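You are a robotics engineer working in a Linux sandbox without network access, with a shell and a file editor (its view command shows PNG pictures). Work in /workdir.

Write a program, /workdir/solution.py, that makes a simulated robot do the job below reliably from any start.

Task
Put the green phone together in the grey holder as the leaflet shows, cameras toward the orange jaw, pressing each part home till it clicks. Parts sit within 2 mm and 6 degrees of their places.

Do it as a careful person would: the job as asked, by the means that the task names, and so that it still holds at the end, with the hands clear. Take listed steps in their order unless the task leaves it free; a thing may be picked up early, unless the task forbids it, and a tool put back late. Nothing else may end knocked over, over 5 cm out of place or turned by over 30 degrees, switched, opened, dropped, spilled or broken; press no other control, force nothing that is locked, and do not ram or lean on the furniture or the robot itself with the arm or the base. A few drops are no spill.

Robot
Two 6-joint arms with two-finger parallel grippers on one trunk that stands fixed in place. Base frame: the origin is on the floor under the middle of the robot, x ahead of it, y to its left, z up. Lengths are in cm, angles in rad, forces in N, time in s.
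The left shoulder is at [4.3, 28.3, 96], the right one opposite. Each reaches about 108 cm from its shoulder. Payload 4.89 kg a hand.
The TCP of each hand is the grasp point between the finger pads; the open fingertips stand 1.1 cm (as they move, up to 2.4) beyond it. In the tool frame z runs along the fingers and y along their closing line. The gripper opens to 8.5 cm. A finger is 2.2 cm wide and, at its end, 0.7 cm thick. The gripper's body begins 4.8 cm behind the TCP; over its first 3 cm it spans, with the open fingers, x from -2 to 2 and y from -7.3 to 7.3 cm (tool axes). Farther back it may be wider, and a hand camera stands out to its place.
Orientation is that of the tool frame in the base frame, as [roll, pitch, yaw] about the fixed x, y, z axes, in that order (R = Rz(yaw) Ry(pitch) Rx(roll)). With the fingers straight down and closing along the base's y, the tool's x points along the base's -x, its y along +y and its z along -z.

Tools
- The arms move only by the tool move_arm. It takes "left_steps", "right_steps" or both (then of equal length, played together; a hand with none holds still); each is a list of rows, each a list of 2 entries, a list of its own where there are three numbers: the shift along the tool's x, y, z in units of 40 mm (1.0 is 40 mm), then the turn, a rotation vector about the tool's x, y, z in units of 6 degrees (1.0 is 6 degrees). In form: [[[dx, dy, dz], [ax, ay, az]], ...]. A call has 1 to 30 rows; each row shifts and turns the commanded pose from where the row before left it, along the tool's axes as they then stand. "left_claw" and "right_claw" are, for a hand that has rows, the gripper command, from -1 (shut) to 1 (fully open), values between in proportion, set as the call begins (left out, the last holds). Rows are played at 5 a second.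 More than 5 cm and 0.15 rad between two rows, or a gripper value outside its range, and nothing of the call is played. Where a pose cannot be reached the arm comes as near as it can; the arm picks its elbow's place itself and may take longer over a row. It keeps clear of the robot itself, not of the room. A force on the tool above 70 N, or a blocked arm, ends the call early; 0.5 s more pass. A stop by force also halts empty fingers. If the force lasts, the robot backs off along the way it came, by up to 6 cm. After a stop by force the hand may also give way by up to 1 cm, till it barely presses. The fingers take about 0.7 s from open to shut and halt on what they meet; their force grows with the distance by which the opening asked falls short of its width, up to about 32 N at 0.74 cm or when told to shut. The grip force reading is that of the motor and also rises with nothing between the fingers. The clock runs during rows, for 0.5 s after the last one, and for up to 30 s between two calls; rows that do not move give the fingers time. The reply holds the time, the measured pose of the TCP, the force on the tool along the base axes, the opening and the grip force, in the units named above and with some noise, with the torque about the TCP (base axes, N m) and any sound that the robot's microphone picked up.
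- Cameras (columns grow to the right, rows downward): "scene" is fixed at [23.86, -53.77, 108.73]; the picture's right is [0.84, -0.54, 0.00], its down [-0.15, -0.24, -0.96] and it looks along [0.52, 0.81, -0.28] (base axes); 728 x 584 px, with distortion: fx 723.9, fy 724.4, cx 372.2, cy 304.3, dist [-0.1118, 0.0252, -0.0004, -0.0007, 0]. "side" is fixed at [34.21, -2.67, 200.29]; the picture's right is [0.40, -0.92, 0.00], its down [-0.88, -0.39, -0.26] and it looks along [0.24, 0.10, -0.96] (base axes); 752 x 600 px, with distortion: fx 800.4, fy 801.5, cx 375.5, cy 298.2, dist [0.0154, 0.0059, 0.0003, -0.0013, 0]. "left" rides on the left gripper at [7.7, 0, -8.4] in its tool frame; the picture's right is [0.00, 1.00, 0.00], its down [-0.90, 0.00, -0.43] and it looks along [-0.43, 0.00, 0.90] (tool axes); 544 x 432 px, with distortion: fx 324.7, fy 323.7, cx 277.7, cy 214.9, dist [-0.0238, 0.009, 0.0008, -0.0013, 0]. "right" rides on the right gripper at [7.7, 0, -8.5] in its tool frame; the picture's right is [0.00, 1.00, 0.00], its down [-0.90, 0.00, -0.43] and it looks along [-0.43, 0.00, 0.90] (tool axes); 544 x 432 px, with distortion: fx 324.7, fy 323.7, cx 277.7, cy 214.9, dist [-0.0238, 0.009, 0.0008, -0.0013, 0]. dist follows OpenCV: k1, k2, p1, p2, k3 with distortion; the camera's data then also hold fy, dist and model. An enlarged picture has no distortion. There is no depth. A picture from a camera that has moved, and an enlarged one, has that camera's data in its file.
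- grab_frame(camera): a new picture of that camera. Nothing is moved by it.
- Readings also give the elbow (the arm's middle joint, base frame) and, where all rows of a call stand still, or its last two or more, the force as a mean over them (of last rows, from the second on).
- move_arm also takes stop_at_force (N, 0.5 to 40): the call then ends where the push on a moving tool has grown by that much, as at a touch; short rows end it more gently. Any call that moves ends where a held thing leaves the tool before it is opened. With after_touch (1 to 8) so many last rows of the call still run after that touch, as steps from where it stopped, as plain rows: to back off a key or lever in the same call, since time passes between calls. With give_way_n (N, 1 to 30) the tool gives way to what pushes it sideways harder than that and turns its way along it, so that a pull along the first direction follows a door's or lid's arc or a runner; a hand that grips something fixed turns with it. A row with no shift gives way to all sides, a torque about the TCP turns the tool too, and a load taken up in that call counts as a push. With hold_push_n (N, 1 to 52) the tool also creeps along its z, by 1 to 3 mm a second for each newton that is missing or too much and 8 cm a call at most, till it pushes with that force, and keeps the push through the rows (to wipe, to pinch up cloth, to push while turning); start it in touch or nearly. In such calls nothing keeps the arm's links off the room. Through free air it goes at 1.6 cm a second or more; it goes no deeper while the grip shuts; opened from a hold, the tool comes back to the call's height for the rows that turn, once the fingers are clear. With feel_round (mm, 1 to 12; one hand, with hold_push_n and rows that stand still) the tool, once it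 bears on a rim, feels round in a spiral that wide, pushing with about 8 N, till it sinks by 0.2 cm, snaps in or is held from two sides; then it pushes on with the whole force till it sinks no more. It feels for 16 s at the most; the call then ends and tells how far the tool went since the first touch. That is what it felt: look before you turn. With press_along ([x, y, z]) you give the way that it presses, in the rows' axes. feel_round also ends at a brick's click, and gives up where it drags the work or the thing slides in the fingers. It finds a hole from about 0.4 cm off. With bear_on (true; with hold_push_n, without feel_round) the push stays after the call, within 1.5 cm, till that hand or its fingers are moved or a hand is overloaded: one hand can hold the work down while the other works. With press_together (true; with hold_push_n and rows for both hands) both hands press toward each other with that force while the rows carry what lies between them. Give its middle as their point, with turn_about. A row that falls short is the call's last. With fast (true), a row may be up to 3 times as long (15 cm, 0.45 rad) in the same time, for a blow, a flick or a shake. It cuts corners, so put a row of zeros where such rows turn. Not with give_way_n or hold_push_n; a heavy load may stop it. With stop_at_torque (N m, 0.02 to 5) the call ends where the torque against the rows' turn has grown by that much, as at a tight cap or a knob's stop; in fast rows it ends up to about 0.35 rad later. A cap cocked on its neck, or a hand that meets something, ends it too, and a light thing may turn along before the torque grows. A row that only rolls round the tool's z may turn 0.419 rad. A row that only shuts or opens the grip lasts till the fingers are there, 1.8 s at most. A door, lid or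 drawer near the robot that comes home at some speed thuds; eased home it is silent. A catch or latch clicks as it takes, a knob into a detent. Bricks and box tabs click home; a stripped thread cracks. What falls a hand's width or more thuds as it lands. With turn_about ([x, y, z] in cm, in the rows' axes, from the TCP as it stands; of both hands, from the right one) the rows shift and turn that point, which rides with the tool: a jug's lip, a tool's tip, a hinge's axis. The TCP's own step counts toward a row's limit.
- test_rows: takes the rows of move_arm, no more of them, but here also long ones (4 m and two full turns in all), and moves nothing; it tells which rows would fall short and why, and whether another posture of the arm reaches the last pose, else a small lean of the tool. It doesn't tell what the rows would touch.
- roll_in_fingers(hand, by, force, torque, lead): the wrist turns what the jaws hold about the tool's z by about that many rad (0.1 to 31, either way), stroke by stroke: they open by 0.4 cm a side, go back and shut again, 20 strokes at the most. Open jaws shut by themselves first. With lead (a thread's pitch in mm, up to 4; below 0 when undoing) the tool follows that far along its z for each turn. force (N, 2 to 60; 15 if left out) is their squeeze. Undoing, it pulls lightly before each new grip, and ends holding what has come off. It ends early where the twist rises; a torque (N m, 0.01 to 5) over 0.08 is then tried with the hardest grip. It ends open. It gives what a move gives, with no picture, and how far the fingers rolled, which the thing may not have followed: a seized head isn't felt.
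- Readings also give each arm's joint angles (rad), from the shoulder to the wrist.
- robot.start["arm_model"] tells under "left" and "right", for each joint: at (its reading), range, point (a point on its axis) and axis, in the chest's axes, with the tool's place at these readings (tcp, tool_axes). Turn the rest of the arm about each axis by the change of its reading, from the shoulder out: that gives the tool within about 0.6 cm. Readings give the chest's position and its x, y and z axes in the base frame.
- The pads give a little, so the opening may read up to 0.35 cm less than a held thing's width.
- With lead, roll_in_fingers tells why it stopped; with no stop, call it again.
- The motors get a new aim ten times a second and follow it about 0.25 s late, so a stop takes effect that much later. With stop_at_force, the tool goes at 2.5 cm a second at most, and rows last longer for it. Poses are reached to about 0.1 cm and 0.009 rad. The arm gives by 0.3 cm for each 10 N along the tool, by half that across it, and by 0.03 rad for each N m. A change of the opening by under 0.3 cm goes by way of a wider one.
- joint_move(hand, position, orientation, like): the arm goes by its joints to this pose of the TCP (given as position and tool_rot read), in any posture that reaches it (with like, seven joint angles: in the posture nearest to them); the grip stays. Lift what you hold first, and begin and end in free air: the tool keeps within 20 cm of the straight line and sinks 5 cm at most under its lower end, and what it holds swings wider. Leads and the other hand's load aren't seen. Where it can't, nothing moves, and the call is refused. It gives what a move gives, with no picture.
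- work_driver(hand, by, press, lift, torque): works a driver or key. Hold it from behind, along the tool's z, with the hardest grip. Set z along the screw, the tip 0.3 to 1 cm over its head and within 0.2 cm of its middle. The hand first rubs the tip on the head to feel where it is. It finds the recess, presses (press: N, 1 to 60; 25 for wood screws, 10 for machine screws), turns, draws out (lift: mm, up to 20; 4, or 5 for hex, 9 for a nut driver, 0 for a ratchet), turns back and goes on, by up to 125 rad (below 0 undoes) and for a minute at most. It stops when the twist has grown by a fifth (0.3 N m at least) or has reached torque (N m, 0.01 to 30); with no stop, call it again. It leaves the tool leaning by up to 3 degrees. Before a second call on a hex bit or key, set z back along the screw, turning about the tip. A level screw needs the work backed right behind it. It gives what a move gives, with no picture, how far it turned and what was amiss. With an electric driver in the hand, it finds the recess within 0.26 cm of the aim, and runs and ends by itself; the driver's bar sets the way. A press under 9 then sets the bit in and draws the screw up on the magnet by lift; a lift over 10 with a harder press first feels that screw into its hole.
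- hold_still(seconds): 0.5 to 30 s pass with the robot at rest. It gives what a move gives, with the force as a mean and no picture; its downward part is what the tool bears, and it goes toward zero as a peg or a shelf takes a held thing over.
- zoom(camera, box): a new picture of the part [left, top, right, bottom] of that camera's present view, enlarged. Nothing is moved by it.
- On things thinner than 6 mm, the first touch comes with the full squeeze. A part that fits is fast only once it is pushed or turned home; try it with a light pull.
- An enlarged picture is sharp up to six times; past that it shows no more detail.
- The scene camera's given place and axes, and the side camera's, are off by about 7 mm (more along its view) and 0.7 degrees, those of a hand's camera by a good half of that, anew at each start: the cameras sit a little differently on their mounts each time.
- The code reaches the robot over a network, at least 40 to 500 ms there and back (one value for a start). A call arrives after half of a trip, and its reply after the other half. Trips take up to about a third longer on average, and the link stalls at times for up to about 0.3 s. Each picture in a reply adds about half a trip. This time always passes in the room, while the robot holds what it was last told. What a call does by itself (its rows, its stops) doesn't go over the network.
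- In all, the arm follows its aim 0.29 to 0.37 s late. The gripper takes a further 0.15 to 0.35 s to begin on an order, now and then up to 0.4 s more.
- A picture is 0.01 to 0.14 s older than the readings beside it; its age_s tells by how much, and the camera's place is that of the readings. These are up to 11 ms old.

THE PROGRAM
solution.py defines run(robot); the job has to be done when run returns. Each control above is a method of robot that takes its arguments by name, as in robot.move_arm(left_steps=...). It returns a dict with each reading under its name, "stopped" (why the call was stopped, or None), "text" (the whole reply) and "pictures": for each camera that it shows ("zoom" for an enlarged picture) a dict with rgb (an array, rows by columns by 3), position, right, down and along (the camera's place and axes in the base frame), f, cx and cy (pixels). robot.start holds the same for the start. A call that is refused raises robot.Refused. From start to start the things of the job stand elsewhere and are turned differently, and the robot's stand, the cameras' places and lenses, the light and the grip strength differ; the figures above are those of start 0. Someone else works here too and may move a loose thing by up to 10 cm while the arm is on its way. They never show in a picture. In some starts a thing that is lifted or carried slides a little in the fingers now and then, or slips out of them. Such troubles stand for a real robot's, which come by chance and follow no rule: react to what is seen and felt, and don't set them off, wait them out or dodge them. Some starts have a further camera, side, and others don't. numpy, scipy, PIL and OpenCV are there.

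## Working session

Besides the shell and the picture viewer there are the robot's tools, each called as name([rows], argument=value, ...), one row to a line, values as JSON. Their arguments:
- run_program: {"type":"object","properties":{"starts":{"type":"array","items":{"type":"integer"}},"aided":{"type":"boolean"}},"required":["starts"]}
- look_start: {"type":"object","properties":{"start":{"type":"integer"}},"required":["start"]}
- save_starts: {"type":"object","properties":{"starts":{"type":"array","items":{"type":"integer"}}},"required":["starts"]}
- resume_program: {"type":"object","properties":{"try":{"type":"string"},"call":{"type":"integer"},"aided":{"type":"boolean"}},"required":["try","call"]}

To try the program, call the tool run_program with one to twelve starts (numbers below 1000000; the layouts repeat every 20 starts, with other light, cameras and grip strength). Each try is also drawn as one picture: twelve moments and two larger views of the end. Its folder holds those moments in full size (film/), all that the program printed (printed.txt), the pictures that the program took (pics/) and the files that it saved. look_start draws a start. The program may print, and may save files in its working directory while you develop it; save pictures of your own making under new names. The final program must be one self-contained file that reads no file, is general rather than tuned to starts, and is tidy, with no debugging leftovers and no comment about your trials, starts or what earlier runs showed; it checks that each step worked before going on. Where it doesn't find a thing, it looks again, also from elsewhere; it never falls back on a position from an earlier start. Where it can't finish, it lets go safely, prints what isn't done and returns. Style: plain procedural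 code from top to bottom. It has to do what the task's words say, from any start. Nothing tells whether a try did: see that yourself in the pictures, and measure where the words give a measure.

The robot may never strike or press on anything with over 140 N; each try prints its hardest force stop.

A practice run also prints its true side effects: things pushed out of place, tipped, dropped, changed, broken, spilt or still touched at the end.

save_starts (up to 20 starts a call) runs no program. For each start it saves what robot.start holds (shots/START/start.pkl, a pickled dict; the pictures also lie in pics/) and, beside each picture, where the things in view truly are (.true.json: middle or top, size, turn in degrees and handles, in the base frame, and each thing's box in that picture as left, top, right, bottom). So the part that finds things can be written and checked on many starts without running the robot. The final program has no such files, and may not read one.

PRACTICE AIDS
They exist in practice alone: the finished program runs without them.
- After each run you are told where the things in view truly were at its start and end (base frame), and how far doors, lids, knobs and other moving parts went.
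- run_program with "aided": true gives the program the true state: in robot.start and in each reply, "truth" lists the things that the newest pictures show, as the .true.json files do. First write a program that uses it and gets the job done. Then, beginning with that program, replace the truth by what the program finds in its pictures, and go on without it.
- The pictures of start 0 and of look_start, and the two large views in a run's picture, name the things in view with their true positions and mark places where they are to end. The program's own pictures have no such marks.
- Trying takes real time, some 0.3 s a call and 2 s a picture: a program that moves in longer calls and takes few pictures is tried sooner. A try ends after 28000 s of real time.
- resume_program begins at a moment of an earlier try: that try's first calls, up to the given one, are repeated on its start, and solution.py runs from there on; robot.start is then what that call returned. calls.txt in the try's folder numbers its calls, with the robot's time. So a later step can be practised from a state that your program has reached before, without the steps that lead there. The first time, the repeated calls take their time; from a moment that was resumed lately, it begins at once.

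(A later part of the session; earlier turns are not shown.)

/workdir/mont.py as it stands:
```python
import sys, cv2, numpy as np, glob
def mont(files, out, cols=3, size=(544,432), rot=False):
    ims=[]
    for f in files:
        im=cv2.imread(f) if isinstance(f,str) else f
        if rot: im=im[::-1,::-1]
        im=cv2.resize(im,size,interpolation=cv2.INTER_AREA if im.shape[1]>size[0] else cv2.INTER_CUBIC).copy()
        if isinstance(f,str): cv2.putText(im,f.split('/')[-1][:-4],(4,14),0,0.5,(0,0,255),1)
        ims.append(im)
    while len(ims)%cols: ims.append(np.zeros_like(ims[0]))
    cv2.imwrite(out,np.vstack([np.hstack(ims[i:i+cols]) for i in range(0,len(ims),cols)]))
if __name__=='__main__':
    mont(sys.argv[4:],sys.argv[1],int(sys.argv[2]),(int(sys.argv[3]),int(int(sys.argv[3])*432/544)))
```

```bash
cd /workdir; cat > dev.py <<'E'
import sys, glob, os
from mont import mont
def source(parts='a_head b_shape c_pose d_move e_see f_find g_work'):
    return ''.join(open(f'/workdir/src/{p}.py').read() for p in parts.split() if os.path.exists(f'/workdir/src/{p}.py'))
exec(source())
def load(run):
    L = pickle.load(open(f'/workdir/runs/{run}/log.pkl', 'rb'))
    for v in L:
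        if 'jpg' in v: v['rgb'] = cv2.imdecode(v.pop('jpg'), 1)
    return L
E
python - <<'E'
from dev import *
L=load('017_start36')
mont([v['rgb'][:,:,::-1] for v in L[:24]],'my/t.png',6,(272,216))
ims=[]
for s in (36,39,37,29,24,32):
    L=load(f'017_start{s}'); ims+=[v['rgb'][:,:,::-1] for v in L if v['tag'] in('small mat','large mat')]
mont(ims,'my/t2.png',4,(408,324))
E
head -30 runs/017_start36/moves.txt | cut -c1-220; cat runs/017_*/moves.txt | awk '{print}' | grep -v "q4 [0-9.]* $" | cut -c1-330 | head -20
```

```text
  1 r t 1.5 n 3 at [ 52.   -40.04 100.  ] miss [ 0.   -0.04  0.  ] rot [ 2.  1. -1.] F [0.5, -0.2, -0.2] w 8.55 0.0 q4 2.00 
  2 l t 4.1 n 8 at [ 73.31   4.96 119.15] miss [-0.07 -0.04 -0.22] rot [-4. -0.  1.] F [0.26, -0.17, 1.03] w 8.49 0.1 q4 0.56 
  4 l t 7.6 n 10 at [87.16 -4.94 95.78] miss [0.13 0.06 0.21] rot [ 5. -4. -3.] F [0.31, -0.23, -0.03] w 8.49 0.1 q4 0.41 
  6 l t 11.3 n 11 at [86.69 -2.55 95.38] miss [-0.02 -0.07  0.02] rot [ 1.  1. -5.] F [0.5, 0.09, 0.01] w 8.49 0.1 q4 0.43 
  8 l t 16.7 n 20 at [85.32 -7.56 95.03] miss [-0.02 -0.04 -0.05] rot [-0.  2.  0.] F [-0.32, -0.04, 0.04] w 8.49 0.0 q4 0.44 
 10 l t 20.4 n 11 at [82.33 -4.94 94.28] miss [0.07 0.06 0.02] rot [-1. -0. -2.] F [-0.32, -0.29, 0.15] w 8.49 0.1 q4 1.04 
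 12 l t 23.1 n 6 at [86.71 -7.25 82.72] miss [-0.08 -0.07 -0.06] rot [-3.  2.  2.] F [0.32, 0.14, 0.28] w 8.49 0.0 q4 0.40 
 14 l t 26.4 n 9 at [89.26 -2.07 82.52] miss [ 0.03  0.05 -0.1 ] rot [-4. -2.  4.] F [-0.15, -0.35, -0.11] w 8.49 0.0 q4 0.45 
 16 l t 30.4 n 13 at [ 84.8  -10.11  81.49] miss [-0.07 -0.    0.09] rot [2. 2. 4.] F [0.04, -0.28, -0.07] w 8.49 0.0 q4 0.34 
 18 l t 34.3 n 12 at [88.91 -5.11 82.37] miss [ 0.05 -0.11  0.09] rot [ 2. -2.  1.] F [0.31, 0.07, 0.35] w 8.49 0.0 q4 0.33 
 20 l t 36.8 n 5 at [86.04 -4.94 83.19] miss [-0.    0.06 -0.05] rot [-1. -3.  3.] F [-0.34, 0.31, 0.55] w 8.49 0.0 q4 1.00 
 22 l t 40.9 n 13 at [85.96  0.12 81.34] miss [0.06 0.01 0.01] rot [ 4.  1. -4.] F [-0.34, 0.12, -0.26] w 8.49 0.0 q4 0.42 
 24 l t 44.7 n 12 at [ 87.29  15.12 106.04] miss [-0.18  0.12  0.03] rot [-4. -3.  1.] F [-0.29, 0.15, 0.49] w 8.49 0.2 q4 0.38 
 26 l t 47.7 n 7 at [91.79  7.96 88.8 ] miss [ 0.1  -0.14 -0.09] rot [-4.  4.  3.] F [0.87, -0.27, -0.28] w 8.49 0.0 q4 0.43 
 28 l t 50.1 n 4 at [90.75  2.04 88.94] miss [ 0.   -0.06 -0.07] rot [1. 1. 2.] F [0.03, 0.0, -0.08] w 8.49 0.1 q4 0.44 
 30 l t 53.8 n 11 at [90.47  8.82 88.57] miss [-0.02  0.02  0.06] rot [ 0.  1. -3.] F [-0.17, 0.23, -0.04] w 8.49 0.0 q4 0.32 
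 32 l t 59.3 n 20 at [89.22  1.42 88.59] miss [0.09 0.02 0.06] rot [-0.  3.  0.] F [0.19, -0.15, -0.04] w 8.49 0.1 q4 0.39 
 34 l t 63.1 n 12 at [86.48  5.19 88.8 ] miss [-0.04  0.09  0.1 ] rot [ 1.  2. -3.] F [-0.24, 0.36, 0.07] w 8.49 0.1 q4 1.16 
 36 l t 65.6 n 5 at [88.76  0.21 88.12] miss [ 0.02 -0.03 -0.  ] rot [-5. -1. -2.] F [-0.28, 0.2, 0.12] w 8.49 0.0 q4 0.42 
 38 l t 68.8 n 8 at [100.25  16.06  81.99] miss [ 0.11  0.06 -0.23] rot [-2.  3.  3.] F [0.17, 0.13, 0.16] w 8.49 0.0 q4 0.36 
 40 l t 71.0 n 4 at [99.59  9.94 82.42] miss [-0.07 -0.06  0.04] rot [-1.  3. -1.] F [0.09, -0.29, 0.3] w 8.49 0.0 q4 0.37 
 42 l t 73.7 n 6 at [88.44 16.85 88.85] miss [ 0.03 -0.05  0.16] rot [-4.  3. -2.] F [-1.08, 0.42, -0.06] w 8.49 0.0 q4 0.67 
 44 l t 76.0 n 4 at [88.34 10.98 88.63] miss [-0.07  0.08 -0.06] rot [-2.  3. -2.] F [0.02, -0.44, -0.08] w 8.49 0.1 q4 0.53 
 46 l t 80.0 n 12 at [ 52.29  40.06 100.12] miss [0.29 0.06 0.12] rot [-4.  2. -2.] F [0.4, -0.4, 1.1] w 8.49 0.0 q4 1.99 
 47 r t 84.2 n 16 at [ 70.33   5.1  118.75] miss [ 0.1   0.1  -0.05] rot [-4.  4.  5.] F [-0.19, 0.28, 0.65] w 8.55 0.0 q4 0.47 
 49 r t 87.7 n 10 at [88.94 -5.03 95.69] miss [-0.2  -0.03 -0.08] rot [-4.  4.  5.] F [0.78, -0.05, -0.24] w 8.55 0.0 q4 0.49 
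 51 r t 91.5 n 11 at [88.16 -2.45 95.62] miss [0.05 0.03 0.08] rot [-0.  2.  2.] F [-0.08, -0.17, -0.06] w 8.55 0.1 q4 0.36 
 53 r t 97.1 n 20 at [88.78 -7.51 95.47] miss [-0.03  0.01 -0.13] rot [-1. -1. -2.] F [-0.09, 0.27, 0.13] w 8.55 0.1 q4 0.46 
 55 r t 101.0 n 12 at [82.18 -5.01 94.32] miss [-0.08 -0.01  0.06] rot [-1. -1. -1.] F [0.11, 0.11, 0.17] w 8.55 0.2 q4 1.28 
 57 r t 103.8 n 7 at [89.21 -7.85 82.66] miss [-0.02  0.03  0.04] rot [2. 2. 2.] F [0.01, 0.5, 0.02] w 8.55 0.1 q4 0.72 
```

View /workdir/my/t.png

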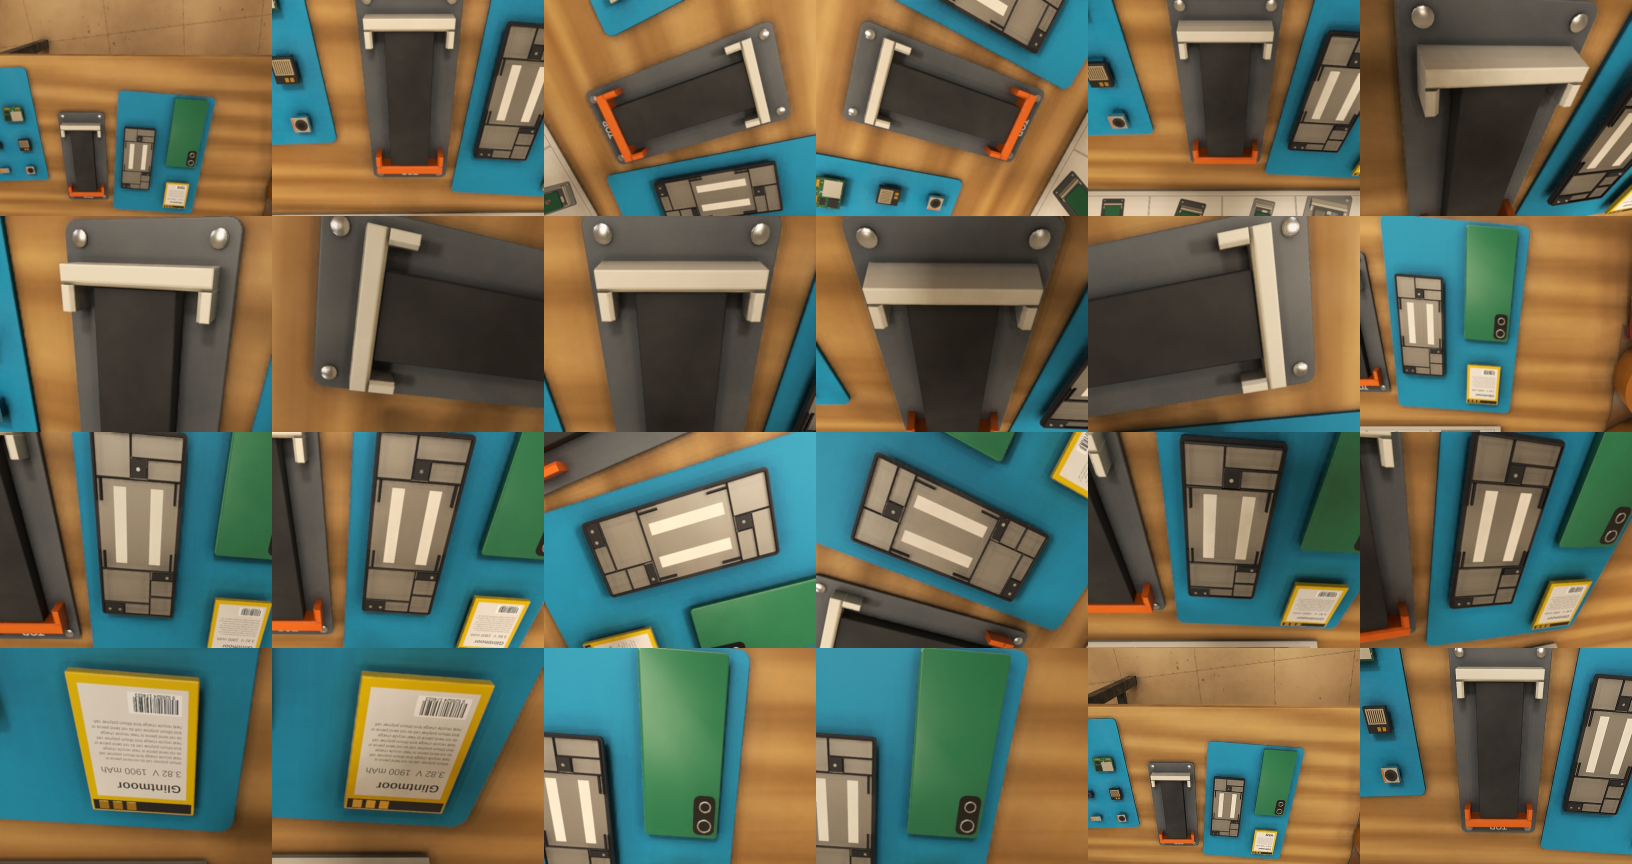

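View /workdir/my/t2.png

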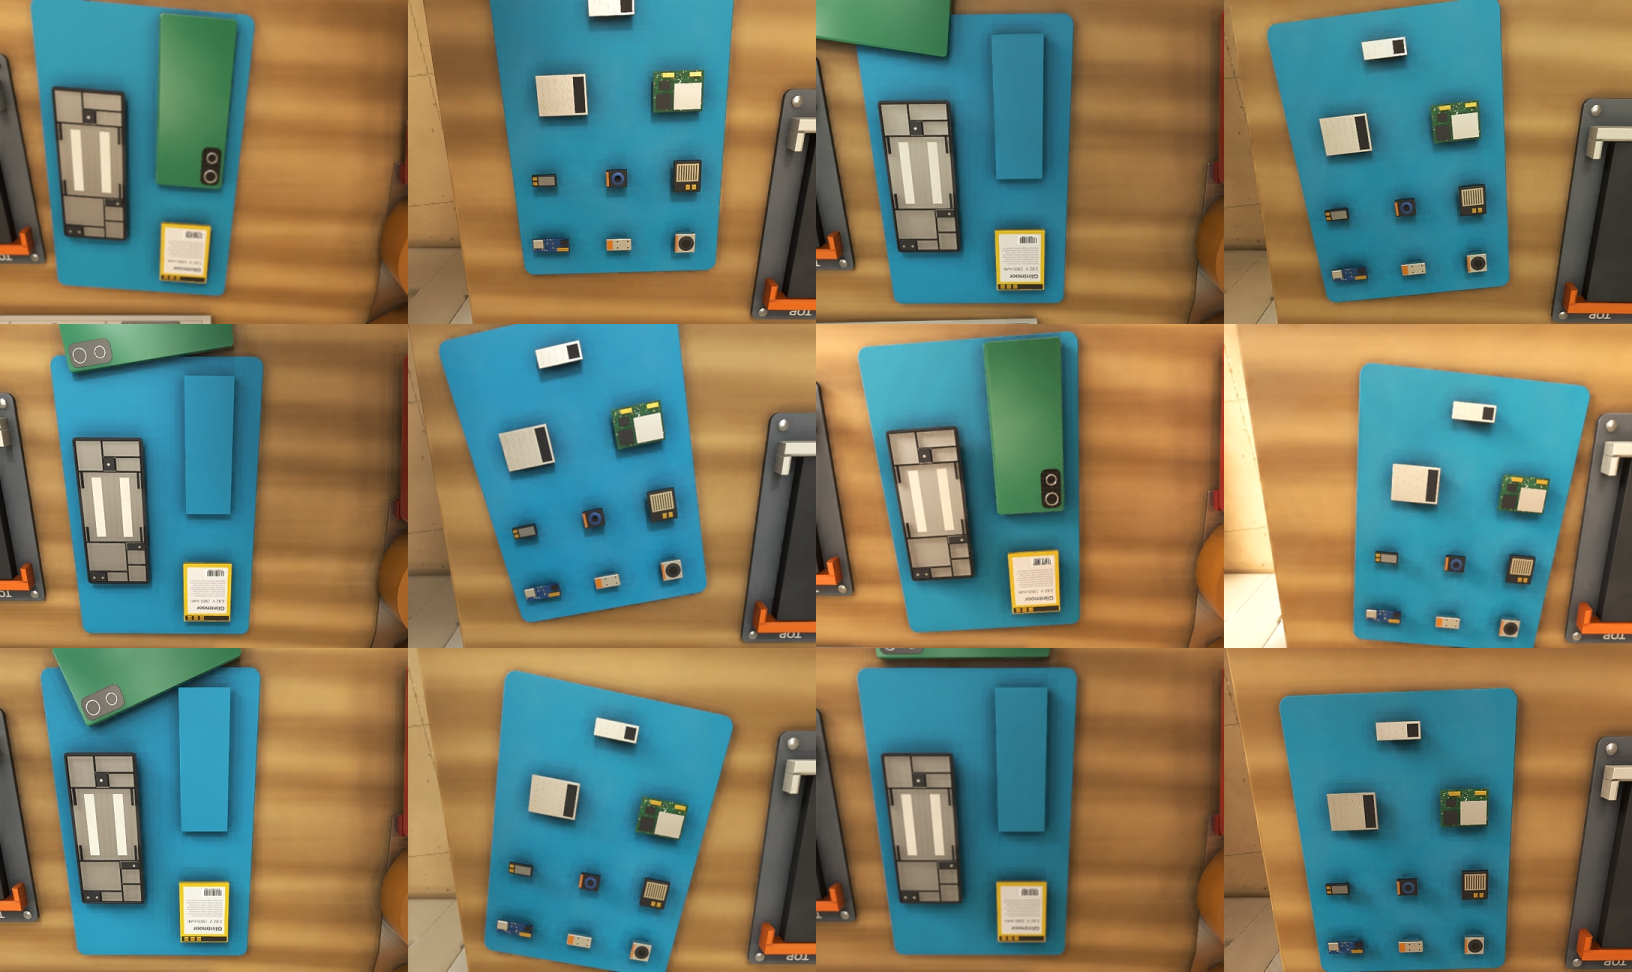

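```bash
cd /workdir; python - <<'E'
from dev import *
names=['main board', 'loudspeaker', 'main camera', 'vibration motor', 'usb board', 'earpiece', 'wide camera', 'board cover', 'port cover']
D={s:load(f'017_start{s}') for s in (36,29,24)}
ims=[]
for n in names:
    for s in D: ims.append([v for v in D[s] if v['tag']==n][s%2]['rgb'][:,:,::-1])
mont(ims[:15],'my/t.png',3); mont(ims[15:],'my/t2.png',3)
E
```

```text
(no output)
```

View /workdir/my/t.png

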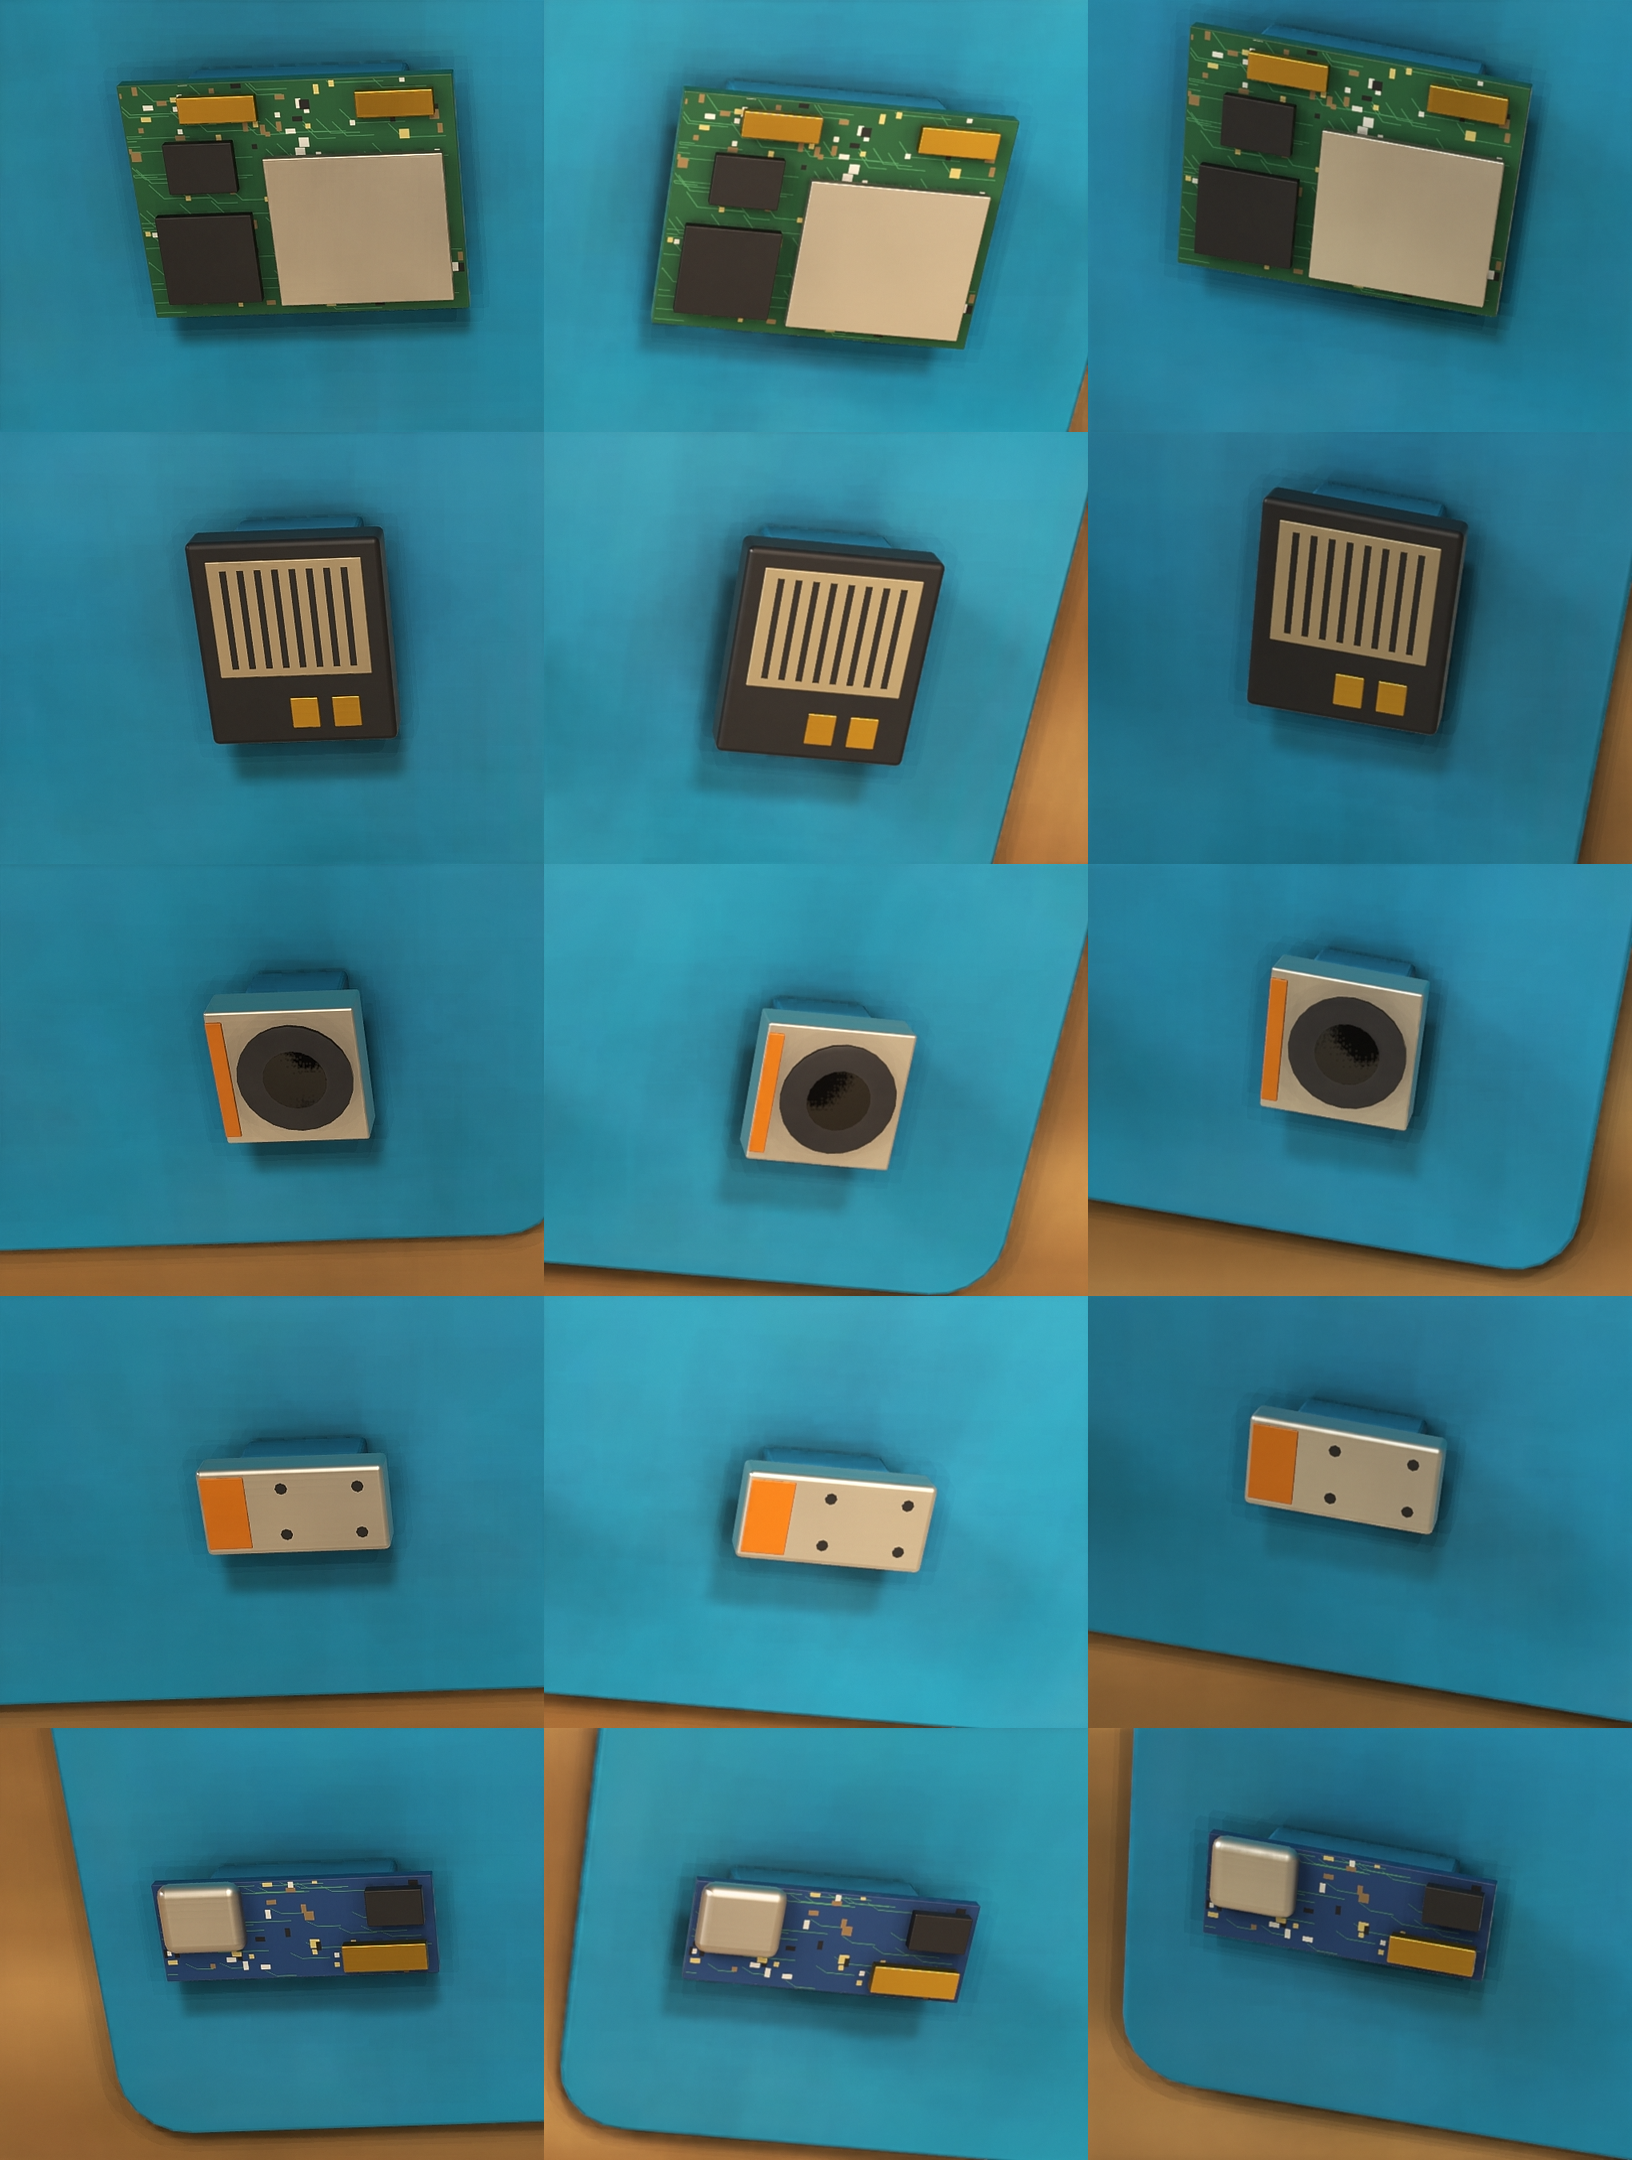

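View /workdir/my/t2.png

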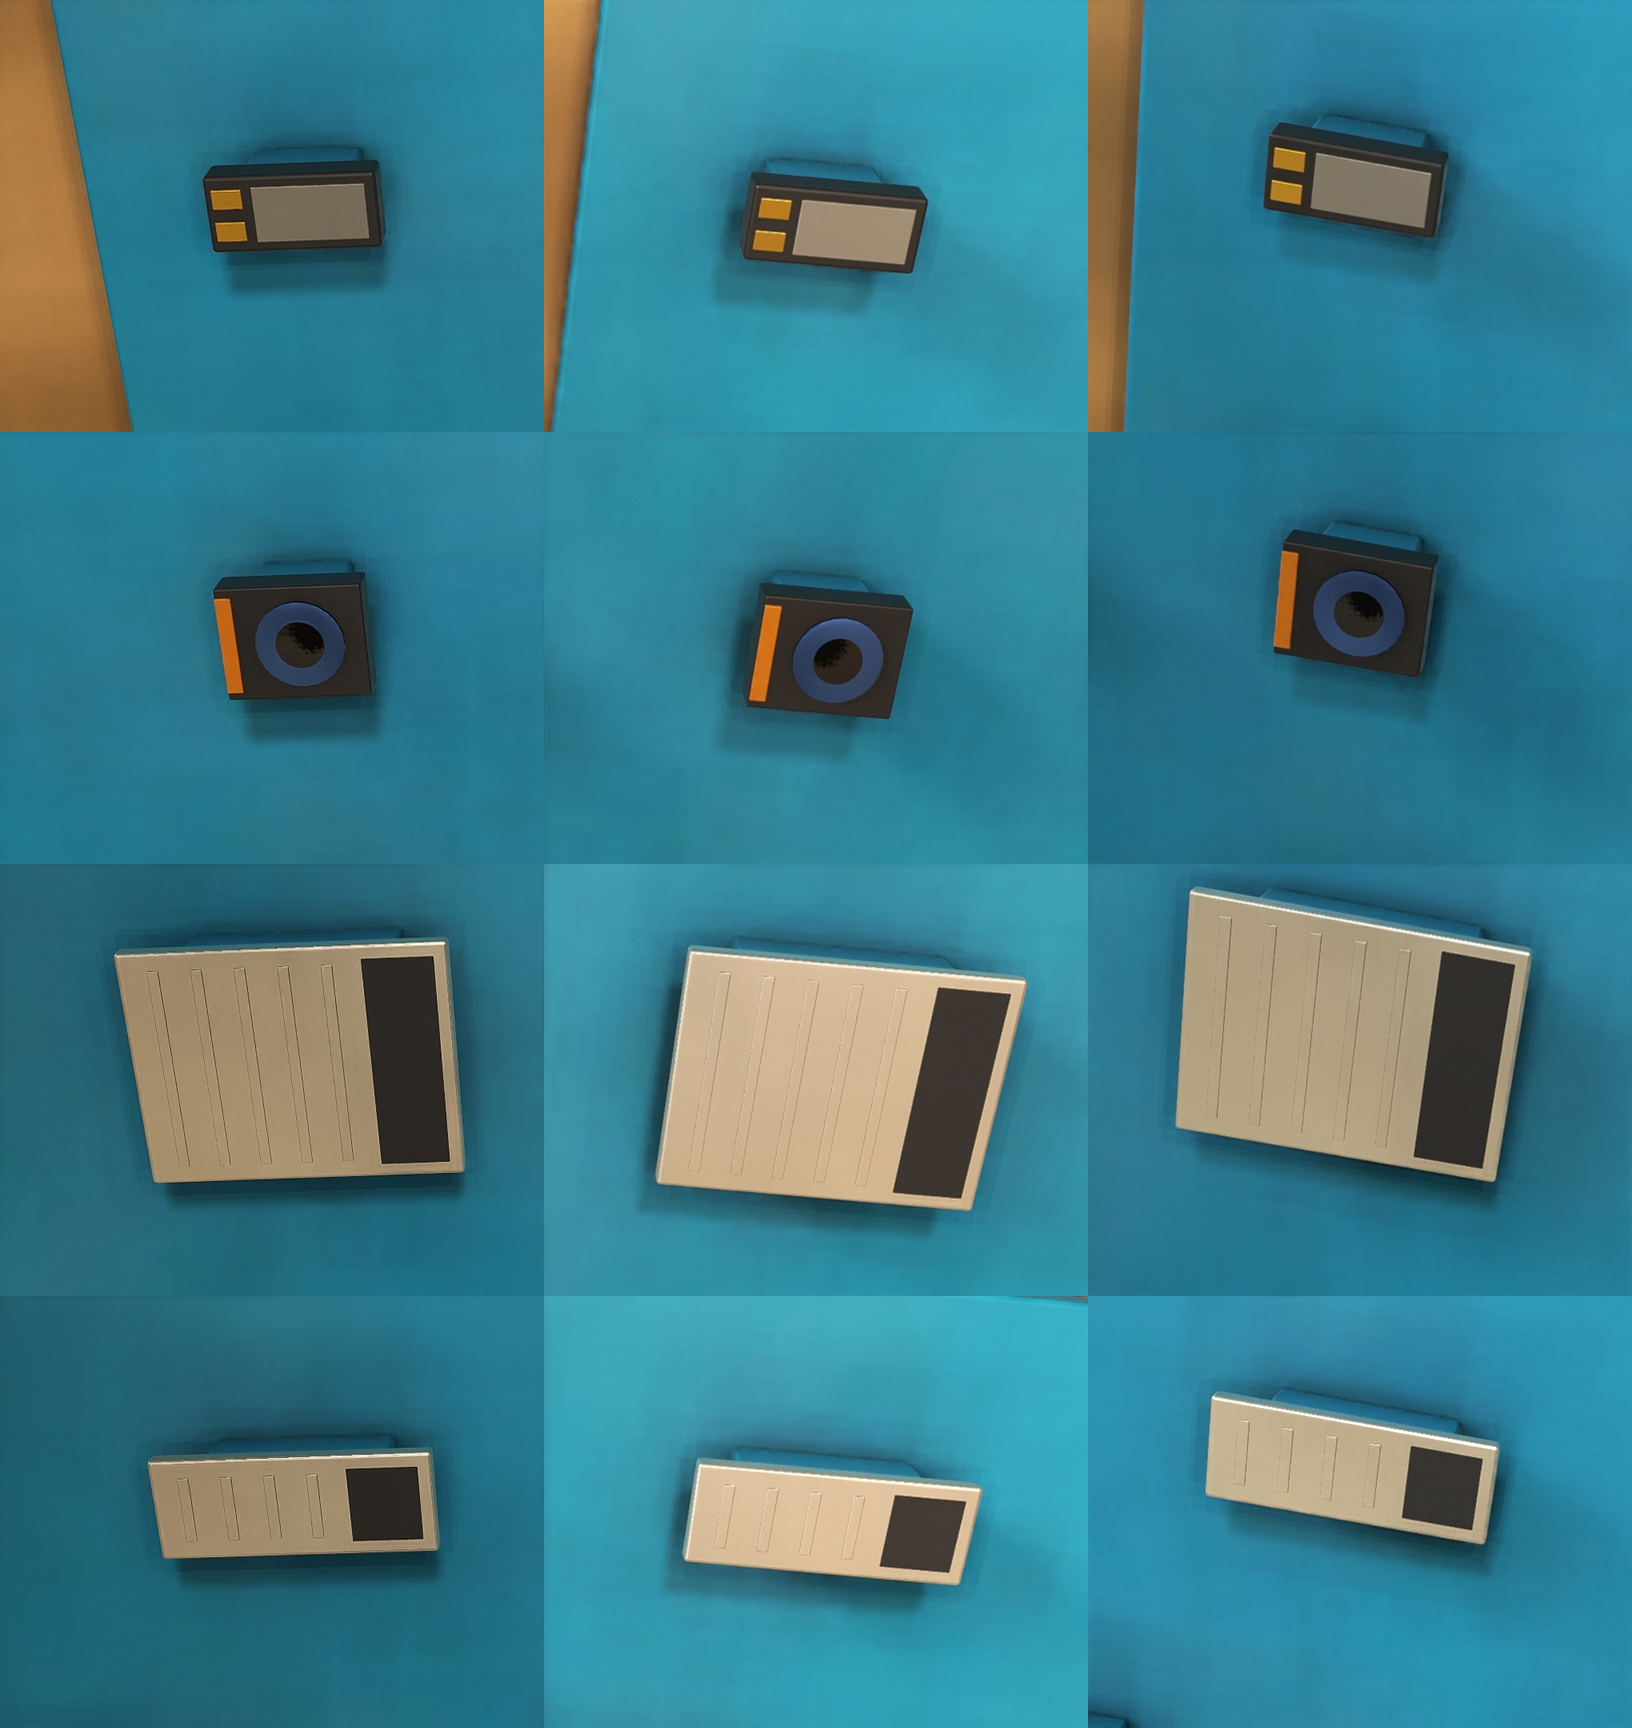

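```bash
cd /workdir; python - <<'E'
from dev import *
ims=[]
for s in (36,39,37,29,24,32):
    L=load(f'017_start{s}'); ims+=[[v for v in L if v['tag']=='green back shell'][s%2]['rgb'][:,:,::-1]]
import core1
L=pickle.load(open('runs/007_start1/log.pkl','rb'))
ims+=[l['pic']['rgb'][:,:,::-1] for l in L if l['tag']=='green back shell'][1:6:2]
mont(ims,'my/t.png',3)
E
```

```text
(no output)
```

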